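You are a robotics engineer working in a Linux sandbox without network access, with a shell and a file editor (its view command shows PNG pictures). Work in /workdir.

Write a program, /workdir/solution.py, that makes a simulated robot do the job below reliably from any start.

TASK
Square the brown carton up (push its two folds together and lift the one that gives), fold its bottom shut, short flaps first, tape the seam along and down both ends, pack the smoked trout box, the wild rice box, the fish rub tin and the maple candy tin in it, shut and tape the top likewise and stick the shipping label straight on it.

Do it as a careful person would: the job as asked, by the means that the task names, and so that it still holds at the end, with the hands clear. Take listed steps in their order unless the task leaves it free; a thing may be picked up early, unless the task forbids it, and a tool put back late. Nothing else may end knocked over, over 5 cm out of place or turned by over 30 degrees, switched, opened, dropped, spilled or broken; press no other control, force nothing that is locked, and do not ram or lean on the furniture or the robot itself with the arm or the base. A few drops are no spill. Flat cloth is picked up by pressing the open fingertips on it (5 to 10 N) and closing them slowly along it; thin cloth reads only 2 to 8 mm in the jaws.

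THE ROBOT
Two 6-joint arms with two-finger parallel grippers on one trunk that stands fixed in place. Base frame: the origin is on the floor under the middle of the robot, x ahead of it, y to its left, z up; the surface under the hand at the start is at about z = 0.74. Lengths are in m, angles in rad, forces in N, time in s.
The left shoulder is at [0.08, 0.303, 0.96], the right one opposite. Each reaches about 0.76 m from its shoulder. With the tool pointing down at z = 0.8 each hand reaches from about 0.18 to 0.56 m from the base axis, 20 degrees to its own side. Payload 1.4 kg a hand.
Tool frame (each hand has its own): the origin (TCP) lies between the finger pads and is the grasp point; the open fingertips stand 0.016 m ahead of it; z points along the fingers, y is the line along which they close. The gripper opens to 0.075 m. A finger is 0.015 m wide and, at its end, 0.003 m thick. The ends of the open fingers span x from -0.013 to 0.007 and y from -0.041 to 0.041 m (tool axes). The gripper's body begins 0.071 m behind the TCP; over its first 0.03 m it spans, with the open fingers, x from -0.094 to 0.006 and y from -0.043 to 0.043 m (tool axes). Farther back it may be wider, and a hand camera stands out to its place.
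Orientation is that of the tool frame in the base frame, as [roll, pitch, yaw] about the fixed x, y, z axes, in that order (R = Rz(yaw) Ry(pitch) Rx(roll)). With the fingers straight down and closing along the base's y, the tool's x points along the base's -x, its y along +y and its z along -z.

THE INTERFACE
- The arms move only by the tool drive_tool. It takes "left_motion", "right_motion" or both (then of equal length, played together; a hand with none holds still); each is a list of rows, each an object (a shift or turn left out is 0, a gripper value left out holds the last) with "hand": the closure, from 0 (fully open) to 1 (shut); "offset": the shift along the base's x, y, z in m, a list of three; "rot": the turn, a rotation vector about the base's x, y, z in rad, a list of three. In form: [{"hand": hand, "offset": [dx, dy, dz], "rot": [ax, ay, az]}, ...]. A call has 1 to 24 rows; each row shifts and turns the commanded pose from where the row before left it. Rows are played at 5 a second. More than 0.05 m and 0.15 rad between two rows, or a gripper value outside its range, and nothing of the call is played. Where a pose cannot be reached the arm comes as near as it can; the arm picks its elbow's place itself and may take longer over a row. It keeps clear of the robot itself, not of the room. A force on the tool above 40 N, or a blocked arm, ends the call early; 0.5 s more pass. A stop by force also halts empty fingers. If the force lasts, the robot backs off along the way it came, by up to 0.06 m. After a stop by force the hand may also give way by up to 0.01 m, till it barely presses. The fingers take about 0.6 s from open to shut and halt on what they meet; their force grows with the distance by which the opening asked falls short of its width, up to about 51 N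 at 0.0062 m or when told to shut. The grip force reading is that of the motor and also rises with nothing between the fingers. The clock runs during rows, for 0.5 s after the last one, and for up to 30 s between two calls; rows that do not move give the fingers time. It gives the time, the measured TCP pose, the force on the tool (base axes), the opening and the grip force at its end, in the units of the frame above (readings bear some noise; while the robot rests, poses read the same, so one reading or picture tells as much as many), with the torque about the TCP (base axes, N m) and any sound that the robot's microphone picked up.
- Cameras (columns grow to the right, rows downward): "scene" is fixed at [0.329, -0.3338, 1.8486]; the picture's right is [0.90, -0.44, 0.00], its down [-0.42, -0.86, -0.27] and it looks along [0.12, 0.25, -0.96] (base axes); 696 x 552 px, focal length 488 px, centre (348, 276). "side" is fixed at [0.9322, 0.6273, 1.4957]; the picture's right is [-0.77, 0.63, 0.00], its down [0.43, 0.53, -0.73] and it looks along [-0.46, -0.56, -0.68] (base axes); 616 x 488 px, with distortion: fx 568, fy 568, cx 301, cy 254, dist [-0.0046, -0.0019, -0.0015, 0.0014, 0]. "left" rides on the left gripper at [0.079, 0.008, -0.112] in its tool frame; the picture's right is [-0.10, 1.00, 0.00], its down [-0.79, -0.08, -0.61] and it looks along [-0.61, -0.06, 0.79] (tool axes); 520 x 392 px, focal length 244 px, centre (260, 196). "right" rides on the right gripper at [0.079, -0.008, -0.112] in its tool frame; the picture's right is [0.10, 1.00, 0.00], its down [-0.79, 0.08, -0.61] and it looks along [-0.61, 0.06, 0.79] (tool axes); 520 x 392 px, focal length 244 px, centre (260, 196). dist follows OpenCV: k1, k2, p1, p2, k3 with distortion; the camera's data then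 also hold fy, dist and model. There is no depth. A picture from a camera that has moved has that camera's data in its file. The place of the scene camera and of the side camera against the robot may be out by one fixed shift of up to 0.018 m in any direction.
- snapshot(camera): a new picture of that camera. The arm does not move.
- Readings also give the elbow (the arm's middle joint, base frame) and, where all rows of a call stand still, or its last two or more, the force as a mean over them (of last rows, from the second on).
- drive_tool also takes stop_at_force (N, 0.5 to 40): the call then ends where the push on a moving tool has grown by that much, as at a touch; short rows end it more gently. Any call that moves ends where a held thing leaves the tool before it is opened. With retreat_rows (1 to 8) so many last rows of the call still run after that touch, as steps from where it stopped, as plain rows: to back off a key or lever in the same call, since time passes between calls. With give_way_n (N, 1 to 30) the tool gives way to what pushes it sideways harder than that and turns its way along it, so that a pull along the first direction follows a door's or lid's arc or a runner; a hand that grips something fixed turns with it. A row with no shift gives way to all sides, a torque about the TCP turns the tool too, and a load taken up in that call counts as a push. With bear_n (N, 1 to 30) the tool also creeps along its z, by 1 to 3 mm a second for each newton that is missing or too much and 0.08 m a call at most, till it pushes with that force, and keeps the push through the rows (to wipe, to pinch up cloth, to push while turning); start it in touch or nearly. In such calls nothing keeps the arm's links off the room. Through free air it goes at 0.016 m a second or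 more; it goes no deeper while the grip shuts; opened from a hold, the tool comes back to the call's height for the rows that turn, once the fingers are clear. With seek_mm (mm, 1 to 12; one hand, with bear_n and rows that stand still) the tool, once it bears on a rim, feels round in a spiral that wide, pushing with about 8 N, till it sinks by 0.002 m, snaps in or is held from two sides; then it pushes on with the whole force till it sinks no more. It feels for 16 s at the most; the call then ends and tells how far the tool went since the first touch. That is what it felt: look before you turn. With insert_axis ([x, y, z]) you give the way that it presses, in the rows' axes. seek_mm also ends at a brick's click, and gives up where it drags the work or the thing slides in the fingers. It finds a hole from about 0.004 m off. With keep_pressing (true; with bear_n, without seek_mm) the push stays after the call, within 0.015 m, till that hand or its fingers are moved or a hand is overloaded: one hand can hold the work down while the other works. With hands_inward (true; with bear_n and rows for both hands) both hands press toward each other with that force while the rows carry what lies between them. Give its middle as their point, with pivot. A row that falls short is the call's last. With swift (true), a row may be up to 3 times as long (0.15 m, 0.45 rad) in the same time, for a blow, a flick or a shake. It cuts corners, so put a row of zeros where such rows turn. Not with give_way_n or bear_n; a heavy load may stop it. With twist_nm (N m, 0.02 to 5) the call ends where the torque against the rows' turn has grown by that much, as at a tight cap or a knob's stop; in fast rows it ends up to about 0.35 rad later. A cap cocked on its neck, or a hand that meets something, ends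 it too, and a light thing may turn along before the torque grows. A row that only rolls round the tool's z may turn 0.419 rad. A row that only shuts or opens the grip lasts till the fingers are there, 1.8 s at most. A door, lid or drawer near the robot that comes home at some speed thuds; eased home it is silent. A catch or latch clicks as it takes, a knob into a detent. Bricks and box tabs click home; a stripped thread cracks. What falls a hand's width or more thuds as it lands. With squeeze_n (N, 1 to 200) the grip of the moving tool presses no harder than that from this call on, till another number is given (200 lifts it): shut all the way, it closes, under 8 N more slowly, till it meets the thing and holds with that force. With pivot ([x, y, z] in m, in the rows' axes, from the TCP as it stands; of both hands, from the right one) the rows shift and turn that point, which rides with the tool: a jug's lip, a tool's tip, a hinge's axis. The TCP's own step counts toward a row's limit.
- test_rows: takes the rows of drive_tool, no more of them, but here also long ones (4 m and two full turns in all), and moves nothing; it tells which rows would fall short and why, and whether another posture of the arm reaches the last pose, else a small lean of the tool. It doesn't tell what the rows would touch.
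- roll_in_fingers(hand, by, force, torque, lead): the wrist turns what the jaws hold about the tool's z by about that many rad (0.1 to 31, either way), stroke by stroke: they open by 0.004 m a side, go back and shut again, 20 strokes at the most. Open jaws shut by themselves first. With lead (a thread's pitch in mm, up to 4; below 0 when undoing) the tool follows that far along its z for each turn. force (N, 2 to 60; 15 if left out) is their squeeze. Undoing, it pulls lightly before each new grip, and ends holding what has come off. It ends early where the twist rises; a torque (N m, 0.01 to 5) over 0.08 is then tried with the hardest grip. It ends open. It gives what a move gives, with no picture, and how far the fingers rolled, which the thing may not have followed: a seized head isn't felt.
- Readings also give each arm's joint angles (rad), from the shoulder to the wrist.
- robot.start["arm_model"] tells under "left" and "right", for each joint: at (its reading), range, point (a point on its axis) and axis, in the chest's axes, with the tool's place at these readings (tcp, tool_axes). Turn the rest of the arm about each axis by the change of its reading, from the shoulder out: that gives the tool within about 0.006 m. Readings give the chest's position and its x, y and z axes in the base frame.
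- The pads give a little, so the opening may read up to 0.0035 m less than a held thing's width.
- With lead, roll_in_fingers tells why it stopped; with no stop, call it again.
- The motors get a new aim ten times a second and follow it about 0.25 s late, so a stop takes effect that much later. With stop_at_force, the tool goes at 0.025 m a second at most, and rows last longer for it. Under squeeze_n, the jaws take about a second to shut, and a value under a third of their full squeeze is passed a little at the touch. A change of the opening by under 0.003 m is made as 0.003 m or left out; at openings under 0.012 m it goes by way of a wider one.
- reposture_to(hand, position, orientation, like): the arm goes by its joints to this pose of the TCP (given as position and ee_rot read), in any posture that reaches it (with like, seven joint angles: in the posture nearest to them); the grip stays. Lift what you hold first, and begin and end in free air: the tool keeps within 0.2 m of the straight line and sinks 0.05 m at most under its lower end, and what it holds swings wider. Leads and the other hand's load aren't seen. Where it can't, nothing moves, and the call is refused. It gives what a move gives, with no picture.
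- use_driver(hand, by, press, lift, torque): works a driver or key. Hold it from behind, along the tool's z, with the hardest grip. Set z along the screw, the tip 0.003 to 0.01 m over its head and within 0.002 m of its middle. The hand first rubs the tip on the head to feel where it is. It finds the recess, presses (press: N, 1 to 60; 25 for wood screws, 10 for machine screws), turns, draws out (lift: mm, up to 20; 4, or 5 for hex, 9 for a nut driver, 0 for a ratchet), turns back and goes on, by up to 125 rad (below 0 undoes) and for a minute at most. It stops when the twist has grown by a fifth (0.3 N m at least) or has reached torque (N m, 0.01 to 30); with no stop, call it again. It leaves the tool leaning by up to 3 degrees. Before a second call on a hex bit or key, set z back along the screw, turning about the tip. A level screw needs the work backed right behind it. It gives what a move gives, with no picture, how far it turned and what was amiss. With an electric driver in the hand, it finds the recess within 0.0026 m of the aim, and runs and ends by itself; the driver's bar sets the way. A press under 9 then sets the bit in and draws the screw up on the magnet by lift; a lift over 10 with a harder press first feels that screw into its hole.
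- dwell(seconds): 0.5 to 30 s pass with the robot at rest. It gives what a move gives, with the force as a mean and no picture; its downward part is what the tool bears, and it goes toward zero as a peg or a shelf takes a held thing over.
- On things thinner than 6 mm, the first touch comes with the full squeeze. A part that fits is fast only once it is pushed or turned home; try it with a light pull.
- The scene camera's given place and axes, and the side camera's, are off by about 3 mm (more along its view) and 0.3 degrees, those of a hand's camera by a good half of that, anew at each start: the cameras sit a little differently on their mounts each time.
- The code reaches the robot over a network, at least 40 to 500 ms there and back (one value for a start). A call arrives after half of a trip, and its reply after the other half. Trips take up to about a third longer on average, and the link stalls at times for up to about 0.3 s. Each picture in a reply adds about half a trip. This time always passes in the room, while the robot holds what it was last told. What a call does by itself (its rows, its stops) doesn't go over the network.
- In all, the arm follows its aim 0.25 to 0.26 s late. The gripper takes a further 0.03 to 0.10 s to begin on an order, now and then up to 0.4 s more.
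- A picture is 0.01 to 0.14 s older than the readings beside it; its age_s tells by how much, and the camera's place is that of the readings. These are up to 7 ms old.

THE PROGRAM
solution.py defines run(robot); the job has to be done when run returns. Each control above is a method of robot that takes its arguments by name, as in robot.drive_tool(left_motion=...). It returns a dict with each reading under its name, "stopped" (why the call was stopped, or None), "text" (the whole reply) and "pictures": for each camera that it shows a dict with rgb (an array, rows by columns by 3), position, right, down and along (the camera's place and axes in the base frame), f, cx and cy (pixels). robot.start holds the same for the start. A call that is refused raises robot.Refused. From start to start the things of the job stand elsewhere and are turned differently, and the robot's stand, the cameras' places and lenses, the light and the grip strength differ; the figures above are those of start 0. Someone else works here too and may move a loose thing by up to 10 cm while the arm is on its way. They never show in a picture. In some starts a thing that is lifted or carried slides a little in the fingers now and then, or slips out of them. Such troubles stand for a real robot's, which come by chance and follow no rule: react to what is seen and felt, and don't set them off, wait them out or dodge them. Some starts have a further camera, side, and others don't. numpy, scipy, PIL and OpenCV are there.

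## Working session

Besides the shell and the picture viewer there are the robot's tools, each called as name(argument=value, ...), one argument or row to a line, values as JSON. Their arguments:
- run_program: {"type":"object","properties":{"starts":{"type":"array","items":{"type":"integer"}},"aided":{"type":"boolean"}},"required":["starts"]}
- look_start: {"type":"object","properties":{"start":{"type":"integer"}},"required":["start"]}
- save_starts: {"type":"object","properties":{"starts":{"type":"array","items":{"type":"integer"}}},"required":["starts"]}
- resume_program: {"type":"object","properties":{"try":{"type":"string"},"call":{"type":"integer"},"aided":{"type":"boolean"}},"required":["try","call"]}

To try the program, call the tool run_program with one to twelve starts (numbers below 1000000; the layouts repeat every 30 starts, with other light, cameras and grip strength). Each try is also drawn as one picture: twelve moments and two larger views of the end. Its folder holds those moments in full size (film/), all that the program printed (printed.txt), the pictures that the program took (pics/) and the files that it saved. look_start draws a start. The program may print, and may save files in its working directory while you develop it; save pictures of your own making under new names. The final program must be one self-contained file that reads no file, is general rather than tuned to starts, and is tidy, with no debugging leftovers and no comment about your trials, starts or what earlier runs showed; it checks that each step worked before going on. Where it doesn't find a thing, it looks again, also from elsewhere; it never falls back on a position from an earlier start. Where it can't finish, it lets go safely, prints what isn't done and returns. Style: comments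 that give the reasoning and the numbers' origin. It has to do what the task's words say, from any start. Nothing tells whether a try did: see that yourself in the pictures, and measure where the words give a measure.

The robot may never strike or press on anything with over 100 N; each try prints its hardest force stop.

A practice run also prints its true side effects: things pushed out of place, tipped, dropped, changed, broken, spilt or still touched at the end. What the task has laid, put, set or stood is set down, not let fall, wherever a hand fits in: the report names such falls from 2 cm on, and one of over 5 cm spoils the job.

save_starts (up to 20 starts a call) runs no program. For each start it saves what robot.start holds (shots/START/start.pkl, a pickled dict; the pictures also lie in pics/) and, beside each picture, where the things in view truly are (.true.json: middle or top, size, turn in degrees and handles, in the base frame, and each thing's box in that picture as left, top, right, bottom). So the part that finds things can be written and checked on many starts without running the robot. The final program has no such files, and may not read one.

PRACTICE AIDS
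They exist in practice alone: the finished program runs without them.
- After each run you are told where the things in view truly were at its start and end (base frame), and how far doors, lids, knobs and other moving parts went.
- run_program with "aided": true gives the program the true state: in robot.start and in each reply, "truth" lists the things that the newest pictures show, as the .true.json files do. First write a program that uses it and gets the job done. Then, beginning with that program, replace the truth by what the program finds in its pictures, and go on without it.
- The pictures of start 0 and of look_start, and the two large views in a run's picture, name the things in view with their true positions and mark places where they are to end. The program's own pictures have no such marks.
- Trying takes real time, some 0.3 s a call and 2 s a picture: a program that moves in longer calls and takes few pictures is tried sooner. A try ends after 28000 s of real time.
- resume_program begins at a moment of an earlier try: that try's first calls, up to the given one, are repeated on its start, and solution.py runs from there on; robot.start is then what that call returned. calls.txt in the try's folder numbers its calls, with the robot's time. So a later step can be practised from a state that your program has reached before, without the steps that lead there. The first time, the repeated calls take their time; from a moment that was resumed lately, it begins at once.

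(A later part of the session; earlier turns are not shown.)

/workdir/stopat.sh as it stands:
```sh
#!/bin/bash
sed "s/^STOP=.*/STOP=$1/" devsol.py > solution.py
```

```bash
cd /workdir && cat parts/80_tape* parts/88_label*
```

```text
# ---------------------------------------------------------------- taping

ROLLER_RADIUS = 0.012
END_WALL = HALF_L + CARD + ROLLER_RADIUS  # the roller's axis, when it is on an end wall
CORE, CORE_RADIUS = vec(0.0725, -0.026, -0.028), 0.034  # the roll's core, in the tool's frame
LEFT_WAITS = Way(vec(0.44, 0.42, 1.1), down(-10, 45), 1, ZERO)  # over the goods, clear of the gun


def gun_at(box, along, up, slope, forward_push=0.0, up_push=0.0):
    """The roller's axis over the seam; the handle leads it, rising from the level by slope."""
    to_roller = -turn(box.across, slope) @ box.along
    gun = frame(-box.across, to_roller)
    return Way(box.at(0, along, up) + gun @ (vec(TAPING_GRIP, 0, 0.002) - ROLLER), gun @ down(180), None,
               box.along * forward_push + Z * up_push)


def gun_seat(rig):
    """How the gun has slid and tilted in the fingers: its shift in the tool's frame, and the tilt.

    The hand's camera sees the roll's core from close by, as a black ring between the blue hub and
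    the brown tape. Tilting makes an ellipse of it. None if there is no such ring.
    """
    view, (p, R) = rig.look("right"), rig.right.pose()
    hub, radii = np.maximum(view.project(p + R @ (CORE - X * 0.005)), 5), np.arange(0, 260, 0.5)
    spokes = hub + np.array([np.outer(radii, ahead(angle)[:2]) for angle in range(4, 177, 3)])
    logs = sample(log_colours(view), spokes)
    to_tape = radii[np.argmax(logs[..., 0] - logs[..., 2] > 0.3, 1), None] - radii
    darkest = np.argmin(np.where((to_tape > -2.5) & (to_tape < 15), logs.max(-1), np.inf), 1)
    bearings = view.bearings(spokes[np.arange(len(spokes)), darkest]) @ view.R.T

    def misses(x):
        axes = R @ spin(Y * x[3])
        eye, rays = (view.p - p) @ axes - CORE - x[:3], bearings @ axes
        return np.linalg.norm(eye[:2] - eye[2] * rays[:, :2] / rays[:, 2:], axis=1) - CORE_RADIUS

    fit = optimize.least_squares(misses, np.zeros(4), x_scale=(1, 1, 1, 10), loss="cauchy", f_scale=0.0003)
    if np.mean(np.abs(fit.fun) < 0.0005) < 0.7 or norm(fit.x[:3]) > 0.03:
        return None
    return fit.x[:3] * (1, 0, 1), math.degrees(fit.x[3])  # the jaws centre it along y


def beside_carton(bench):
    return gun_at(Box(bench.carton, 0.9), -0.33, 0, 60)


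def fetch_gun(rig, bench):
    """Bring the gun upright beside the carton and return its seat. A gun that sits askew is taken anew."""
    for _ in range(4):
        take_gun(rig, bench)
        rig.right.contact = down(180).T @ (ROLLER - X * TAPING_GRIP)
        rig.move(right=beside_carton(bench), step=0.02, swivel=0.08)
        seat = has_gun(rig) and gun_seat(rig)
        if seat and abs(seat[1]) < 10:
            return seat
        lay_gun_down(rig, bench)
    raise Failed("the tape gun does not sit straight in the fingers")


def feel_slide(rig, bench):
    """How far the gun has slid out of the fingers: the hand is that much too high when the roller meets the table."""
    p, R = gun_at(Box(bench.carton, TABLE), -END_WALL - 0.05, ROLLER_RADIUS, 90)[:2]
    rig.move(right=Way(p + Z * 0.16, R))
    for up in np.arange(0.1, -0.03, -0.02):
        rig.move(right=Way(p + Z * up, R), step=0.01)
        if rig.right.lag()[2] > 0.015:
            break
    slide = max(rig.right.pose()[0][2] - p[2], 0)
    rig.move(right=[Way(p + Z * 0.16, R), beside_carton(bench)])
    return slide


def lay_gun_down(rig, bench):
    """From beside the carton. However the gun sits in the fingers, it is to lie on its stand."""
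    if has_gun(rig):
        p, R = gun_hold(bench.stand, True)
        set_down(rig, "right", p - R[:, 0] * (0 if gun_seat(rig) else feel_slide(rig, bench)), R, 0.055, over=0.16)
    else:
        let_go(rig, "right", 0.055)


def fingertip(box, across, along, up, press=0.0):
    """The left hand's shut fingers on the top, leaning well away from the right hand."""
    R = down(-10, 28, -22)
    return Way(tip_at(box.at(across, along, up), R), R, 1, -Z * press)


def fingertip_way_in(box):
    return [LEFT_WAITS, Way(box.at(0, 0.22, 0.21), down(-10, 45, -10)), Way(box.at(0, 0.04, 0.15), down(-10, 42, -18))]


def lay_tape(rig, bench, box, aside):
    """Up the right end, along the seam and down the left end.

    Tape sticks under some 6 N, and only with the roller within 15 mm of the seam. Pressed, the soft
    wrist brings the roller nearer to the robot than it is aimed, so it is aimed aside.
    """
    def roll(*pose, left=None, hold=0):
        way, (shift, tilt) = gun_at(box, *pose), seat
        p = way.p - way.R @ shift + box.across * aside
        rig.move(left, way._replace(p=p, R=way.R @ turn(Y, -tilt)), 0.012, 0.07, hold)
        if not has_gun(rig) or rig.right.lag()[2] > 0.035:  # it stands on something
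            raise Stopped("the tape gun slipped")

    away = [(0, 0.14)]  # along and up: the flaps follow the left hand until tape holds them
    try:
        seat = fetch_gun(rig, bench)
        rig.move(right=[gun_at(Box(bench.carton, 0.9), -0.18, -0.04, 93), gun_at(box, -END_WALL - 0.03, -0.055, 93)],
                 step=0.025, swivel=0.09)
        roll(-END_WALL - 0.022, -0.062, 93)
        rig.settle("right")
        roll(-END_WALL, -0.062, 93)
        # Rolled upwards, the soft wrist would turn and lose the push, so the roller dabs the wall.
        # The left hand's press on the seam keeps the carton from sliding.
        for up in (-0.062, -0.049, -0.036, -0.023, -0.011):
            roll(-END_WALL, up, 93, 1)
            roll(-END_WALL, up, 93, 10, -3.5, left=Way(push=-18 * Z - 4 * box.along), hold=1)
            roll(-END_WALL, up, 93, 1, left=Way(push=-18 * Z))
        # Pressed, the roller would not climb the edge; lifted over it, it draws the tape tight there.
        roll(-END_WALL, 0, 86, 1, 1)
        roll(-0.118, 0.02, 80)
        roll(-0.095, 0.018, 75)
        for along in (-0.095, -0.07, -0.04):
            roll(along, ROLLER_RADIUS, 75, 0.5, -9)
        away = [(0.02, 0.015), (0.14, 0.05)]
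    finally:
        p = rig.left.p
        rig.move(left=[Way(push=ZERO), *(Way(p + box.along * along + Z * up) for along, up in away), LEFT_WAITS])
    # The handle sinks as it goes: upright, the blade would cut.
    roll(0.028, ROLLER_RADIUS, 58, 0.5, -8)
    # The tape snaps where the roller skips more than 0.06 m of the way, so it presses close to the edge.
    roll(0.097, ROLLER_RADIUS, 35, 0.5, -6.5)
    roll(0.114, 0.016, 25, 0.5)
    # Any lower, and the arm would be at full stretch, with its elbow down on the trunk.
    roll(END_WALL + 0.012, 0.011, 12)
    seat = gun_seat(rig) or seat
    roll(END_WALL + 0.012, -0.025, 12)
    rig.move(left=fingertip_way_in(box) + [fingertip(box, 0, 0.01, 0.03)], step=0.035)
    try:
        rig.settle("left")
        rig.move(left=[fingertip(box, 0, 0.01, 0), fingertip(box, 0, 0.01, 0, 12)], step=0.012)
        roll(END_WALL, -0.025, 12)
        roll(END_WALL, -0.025, 12, -6.5)
        roll(END_WALL, -0.064, 12, -6.5, -1)
        roll(END_WALL + 0.003, -0.064, 12)
    finally:
        rig.move(left=[fingertip(box, 0, 0.01, 0)] + fingertip_way_in(box)[::-1], step=0.035)
    # Drawn straight off the wall, the tape runs over the blade and parts within 0.1 m.
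    for along, slope in ((0.008, 30), (0.023, 55), (0.063, 55), (0.113, 55)):
        roll(END_WALL + along, -0.062, slope)


def use_gun(rig, bench, box, aside):
    """Lay one strip, and lay the gun down again however far the strip got."""
    arm, level_box = rig.right, Box(bench.carton, 0.9)
    try:
        lay_tape(rig, bench, box, aside)
    except Stopped as trouble:
        print(f"The strip is cut short, because {trouble}.")
        rig.move(right=Way(at_height(arm.p, max(arm.p[2], 0.95)), push=ZERO))
    if not has_gun(rig):
        arm.load = (ZERO, 0.0)
    along = (arm.p + arm.R @ arm.contact - box.origin) @ box.along
    over_the_top = ((0.2, 0, 60), (0.1, 0.045, 70), (0, 0.05, 75), (-0.22, 0.04, 75))
    way_back = [gun_at(level_box, *pose) for pose in over_the_top if pose[0] < along + 0.1]
    rig.move(right=way_back + [beside_carton(bench)], step=0.03, swivel=0.1)
    lay_gun_down(rig, bench)


def tape_contrast(view, box, points):
    """How much the colour at points of the seam differs from the bare card's to either side.

    The tape is 0.048 wide. It is fuller in colour than card, or it glares. A step in brightness
    alone may be a shadow, and counts 0.4 times.
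    """
    colours = sample(log_colours(view), view.project([[p + box.across * a for p in points]
                                                      for a in (-0.05, -0.009, 0.009, 0.05)]))
    steps = colours[1:3, None] - colours[None, ::3]
    return np.linalg.norm(steps - 0.6 * steps.mean(-1, keepdims=True), axis=-1).min((0, 1))


def is_taped(rig, box):
    """Look at the top from above and at each end with a hand. The bounds are half of tape's contrast."""
    top = tape_contrast(rig.look(), box, [box.at(0, along) for along in np.linspace(-0.098, 0.098, 13)])
    if np.count_nonzero(top > 0.04) < 11:
        return False
    looks = {hand: Way(box.at(0, side * 0.17), down(box.heading - 90 * side, 5), 0) for hand, side in SIDE.items()}
    rig.travel(**{hand: arm.swing(arm.raised(at_height(looks[hand].p, 0.99), *looks[hand][1:3])) + [looks[hand], Way(), Way()]
                  for hand, arm in rig.arms.items()})
    ends = [tape_contrast(rig.look(hand), box, [box.at(0, side * (HALF_L + CARD), -depth) for depth in (0.01, 0.02, 0.03, 0.04)])
            for hand, side in SIDE.items()]
    rig.travel(**{hand: arm.rise(0.99) for hand, arm in rig.arms.items()})
    return np.min(ends) > 0.15


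def tape_seam(rig, bench, rim):
    """A strip that has not stuck all along gets another over it, aimed a little differently."""
    for aside in (0.007, 0.013, 0.002, 0.007):
        use_gun(rig, bench, hold_seam(rig, bench, rim), aside)
        rig.park(*SIDE)
        bench.carton = see_shut(rig, bench.carton, rim + CARD)
        if is_taped(rig, Box(bench.carton, rim + CARD)):
            return
        rig.travel(left=rig.left.swing(LEFT_WAITS))
    raise Failed("the tape does not stick")


def shut_bottom(rig, bench):
    fold_shut(rig, bench, RIM_UPSIDE_DOWN)


def tape_bottom(rig, bench):
    tape_seam(rig, bench, RIM_UPSIDE_DOWN)


def shut_top(rig, bench):
    fold_shut(rig, bench, RIM_UPRIGHT)


def tape_top(rig, bench):
    tape_seam(rig, bench, RIM_UPRIGHT)


# ---------------------------------------------------------------- the label

def label_tool(p, heading, dip):
    """Fingertips at p, one over the other, pointing along the heading; the camera is to their left."""
    R = frame(turn(ahead(heading + 90), dip) @ ahead(heading), ahead(heading + 90))
    return Way(tip_at(p, R), R)


def take_label(rig, bench):
    """Pinch the end that stands 24 mm out of the feeder, as flatly as the arm can, and draw it off."""
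    arm = rig.right
    for _ in range(3):
        rig.park("right")
        label = find(rig, "shipping label", spot_label, "right", [bench.label.p])
        along = ahead(label.heading)
        end = at_height(label.p, LABEL_HEIGHT) - along * 0.038
        dip = max(range(40, 71, 5), key=lambda dip: min(0.1, arm.margin(*label_tool(end, label.heading, dip)[:2])))
        p, R = label_tool(end, label.heading, dip)[:2]
        ready = p - R[:, 2] * 0.06
        rig.travel(right=arm.swing(arm.raised(ready + Z * 0.08, R, closure(0.04))) + [arm.raised(ready, R)])
        rig.settle("right")
        seen = spot_label(rig.look("right"))
        if not seen or norm(seen.p - label.p) < 0.012:
            rig.move(right=Way(p, R), step=0.012)
            rig.settle("right")
            # Its glue side sticks to the lower finger, so the hand rises as that finger comes in.
            rig.move(right=[Way(p + Z * up, R, grip) for up, grip in ((0.004, 0.7), (0.008, 0.85), (0.012, 1))], hold=3)
            rig.move(right=[arm.raised(p - along * back + Z * up, R) for back, up in ((0.02, 0.025), (0.03, 0.06), (0.03, 0.14))], step=0.012)
            return
        rig.move(right=arm.rise(0.98))
    raise Failed("the shipping label could not be taken")


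def paper_on(view, top):
    """The pixels over the carton's top that are pale, and not the colour of card or tape."""
    colours = Colours(view)
    window, mask = outline(view, top)
    over = np.zeros(colours.tan.shape, bool)
    over[window] = mask > 0.5
    return over & ~colours.tan & (colours.light > 0)


def is_labelled(view, bare, place, top):
    """The paper that is new since the top was bare has the label's size, and lies in line with the seam."""
    lid = put(shut(top), place)
    shape = [block(0.057, 0.038, top - TABLE, top - TABLE)]
    paper = cv2.morphologyEx(paper_on(view, lid).astype(np.uint8), cv2.MORPH_CLOSE, np.ones((7, 7), np.uint8)) > 0
    label = fit_shape(view, np.where(paper, ~bare, -1), shape, lambda _: place.p - ahead(place.heading) * 0.03, range(0, 180, 15))
    return share(view, paper, put(shape, label)) > 0.8 and abs(wrap(label.heading - place.heading - 90, 180)) < 10


def stick_label(rig, bench):
    """On the near flap, along the seam, as the leaflet shows it."""
    top, across = RIM_UPRIGHT + CARD, -0.034

    def see():
        bench.carton = see_shut(rig, bench.carton, top)
        return Box(bench.carton, top), put(shut(top), bench.carton)

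    def held(along, up, dip=25):
        return label_tool(box.at(across, along, up), box.heading + 90, dip)

    rig.park(*SIDE)
    box, lid = see()
    bare = paper_on(rig.look(), lid)  # glare on the tape
    for _ in range(3):
        take_label(rig, bench)
        rig.travel(right=rig.right.swing(held(-0.1, 0.13, 35), held(-0.035, 0.09)))
        if not still_there(rig, shut(top), bench.carton):
            box, lid = see()
            rig.move(right=held(-0.035, 0.09))
        # It is too thin to be felt in the jaws. Hanging from them, it hides a tenth of the top.
        view = rig.look()
        if share(view, paper_on(view, lid) & ~bare, lid) > 0.03:
            break
    else:
        raise Failed("the shipping label did not come off its feeder")
    rig.settle("right")
    # Its free end lands first. The lower finger's rib keeps the held end 15 mm up.
    rig.move(right=[held(-0.03, 0.06), held(-0.035, 0.045), held(-0.04, 0.03), held(-0.043, 0.015)], step=0.008)
    rig.move(left=rig.left.swing(LEFT_WAITS) + fingertip_way_in(box) + [fingertip(box, across, 0.028, 0.03)], step=0.035)
    rig.settle("left")
    rig.move(left=[fingertip(box, across, 0.028, 0), fingertip(box, across, 0.028, 0, 8)], step=0.012)
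    rig.move(right=Way(grip=closure(0.011)))
    rig.move(right=[held(-0.055, 0.014), held(-0.085, 0.016), held(-0.115, 0.03)], step=0.008)
    rig.travel(right=rig.right.rise(0.98))
    rig.park("right")
    for along in (0.003, -0.022, -0.045, 0.05):
        rig.move(left=[Way(push=ZERO), Way(rig.left.p + Z * 0.015), fingertip(box, across, along, 0.015),
                       fingertip(box, across, along, 0), fingertip(box, across, along, 0, 6)], step=0.015, hold=2)
    rig.move(left=[Way(push=ZERO)] + fingertip_way_in(box)[::-1], step=0.035)
    rig.park("left")
    if not is_labelled(rig.look(), bare, bench.carton, top):
        raise Failed("the shipping label is not straight on the carton")


def put_gun_back(rig, bench):
    """The carton now stands near where the gun lay, so it is first pushed to the left."""
    top = RIM_UPRIGHT + CARD
    rig.park(*SIDE)
    box = Box(see_shut(rig, bench.carton, top), TABLE + 0.05)
    R = down(box.heading + 90, 30)
    way = max(solid[:, 1].max() for solid in put(GUN_PLAN, bench.gun_home)) + 0.05 + HALF_L - box.origin[1]

    def pusher(along, up=0.0):
        return Way(tip_at(box.at(0, -HALF_L - 0.012 + along, up), R), R, 0)

    if way > 0:
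        rig.travel(right=rig.right.swing(pusher(-0.03, 0.16)) + [pusher(-0.03)])
        rig.move(right=pusher(way + 0.02), step=0.012)
        rig.move(right=[pusher(way - 0.02), rig.right.raised(*pusher(way - 0.04, 0.16)[:2])])
    move_gun(rig, bench, bench.gun_home)
```

```bash
cd /workdir && ./stopat.sh 99 && cat solution.py | head -40
```

```text
import sys; sys.path.insert(0,'/workdir')
import dev
def run(robot): dev.run(robot,STOP)
STOP=99
```

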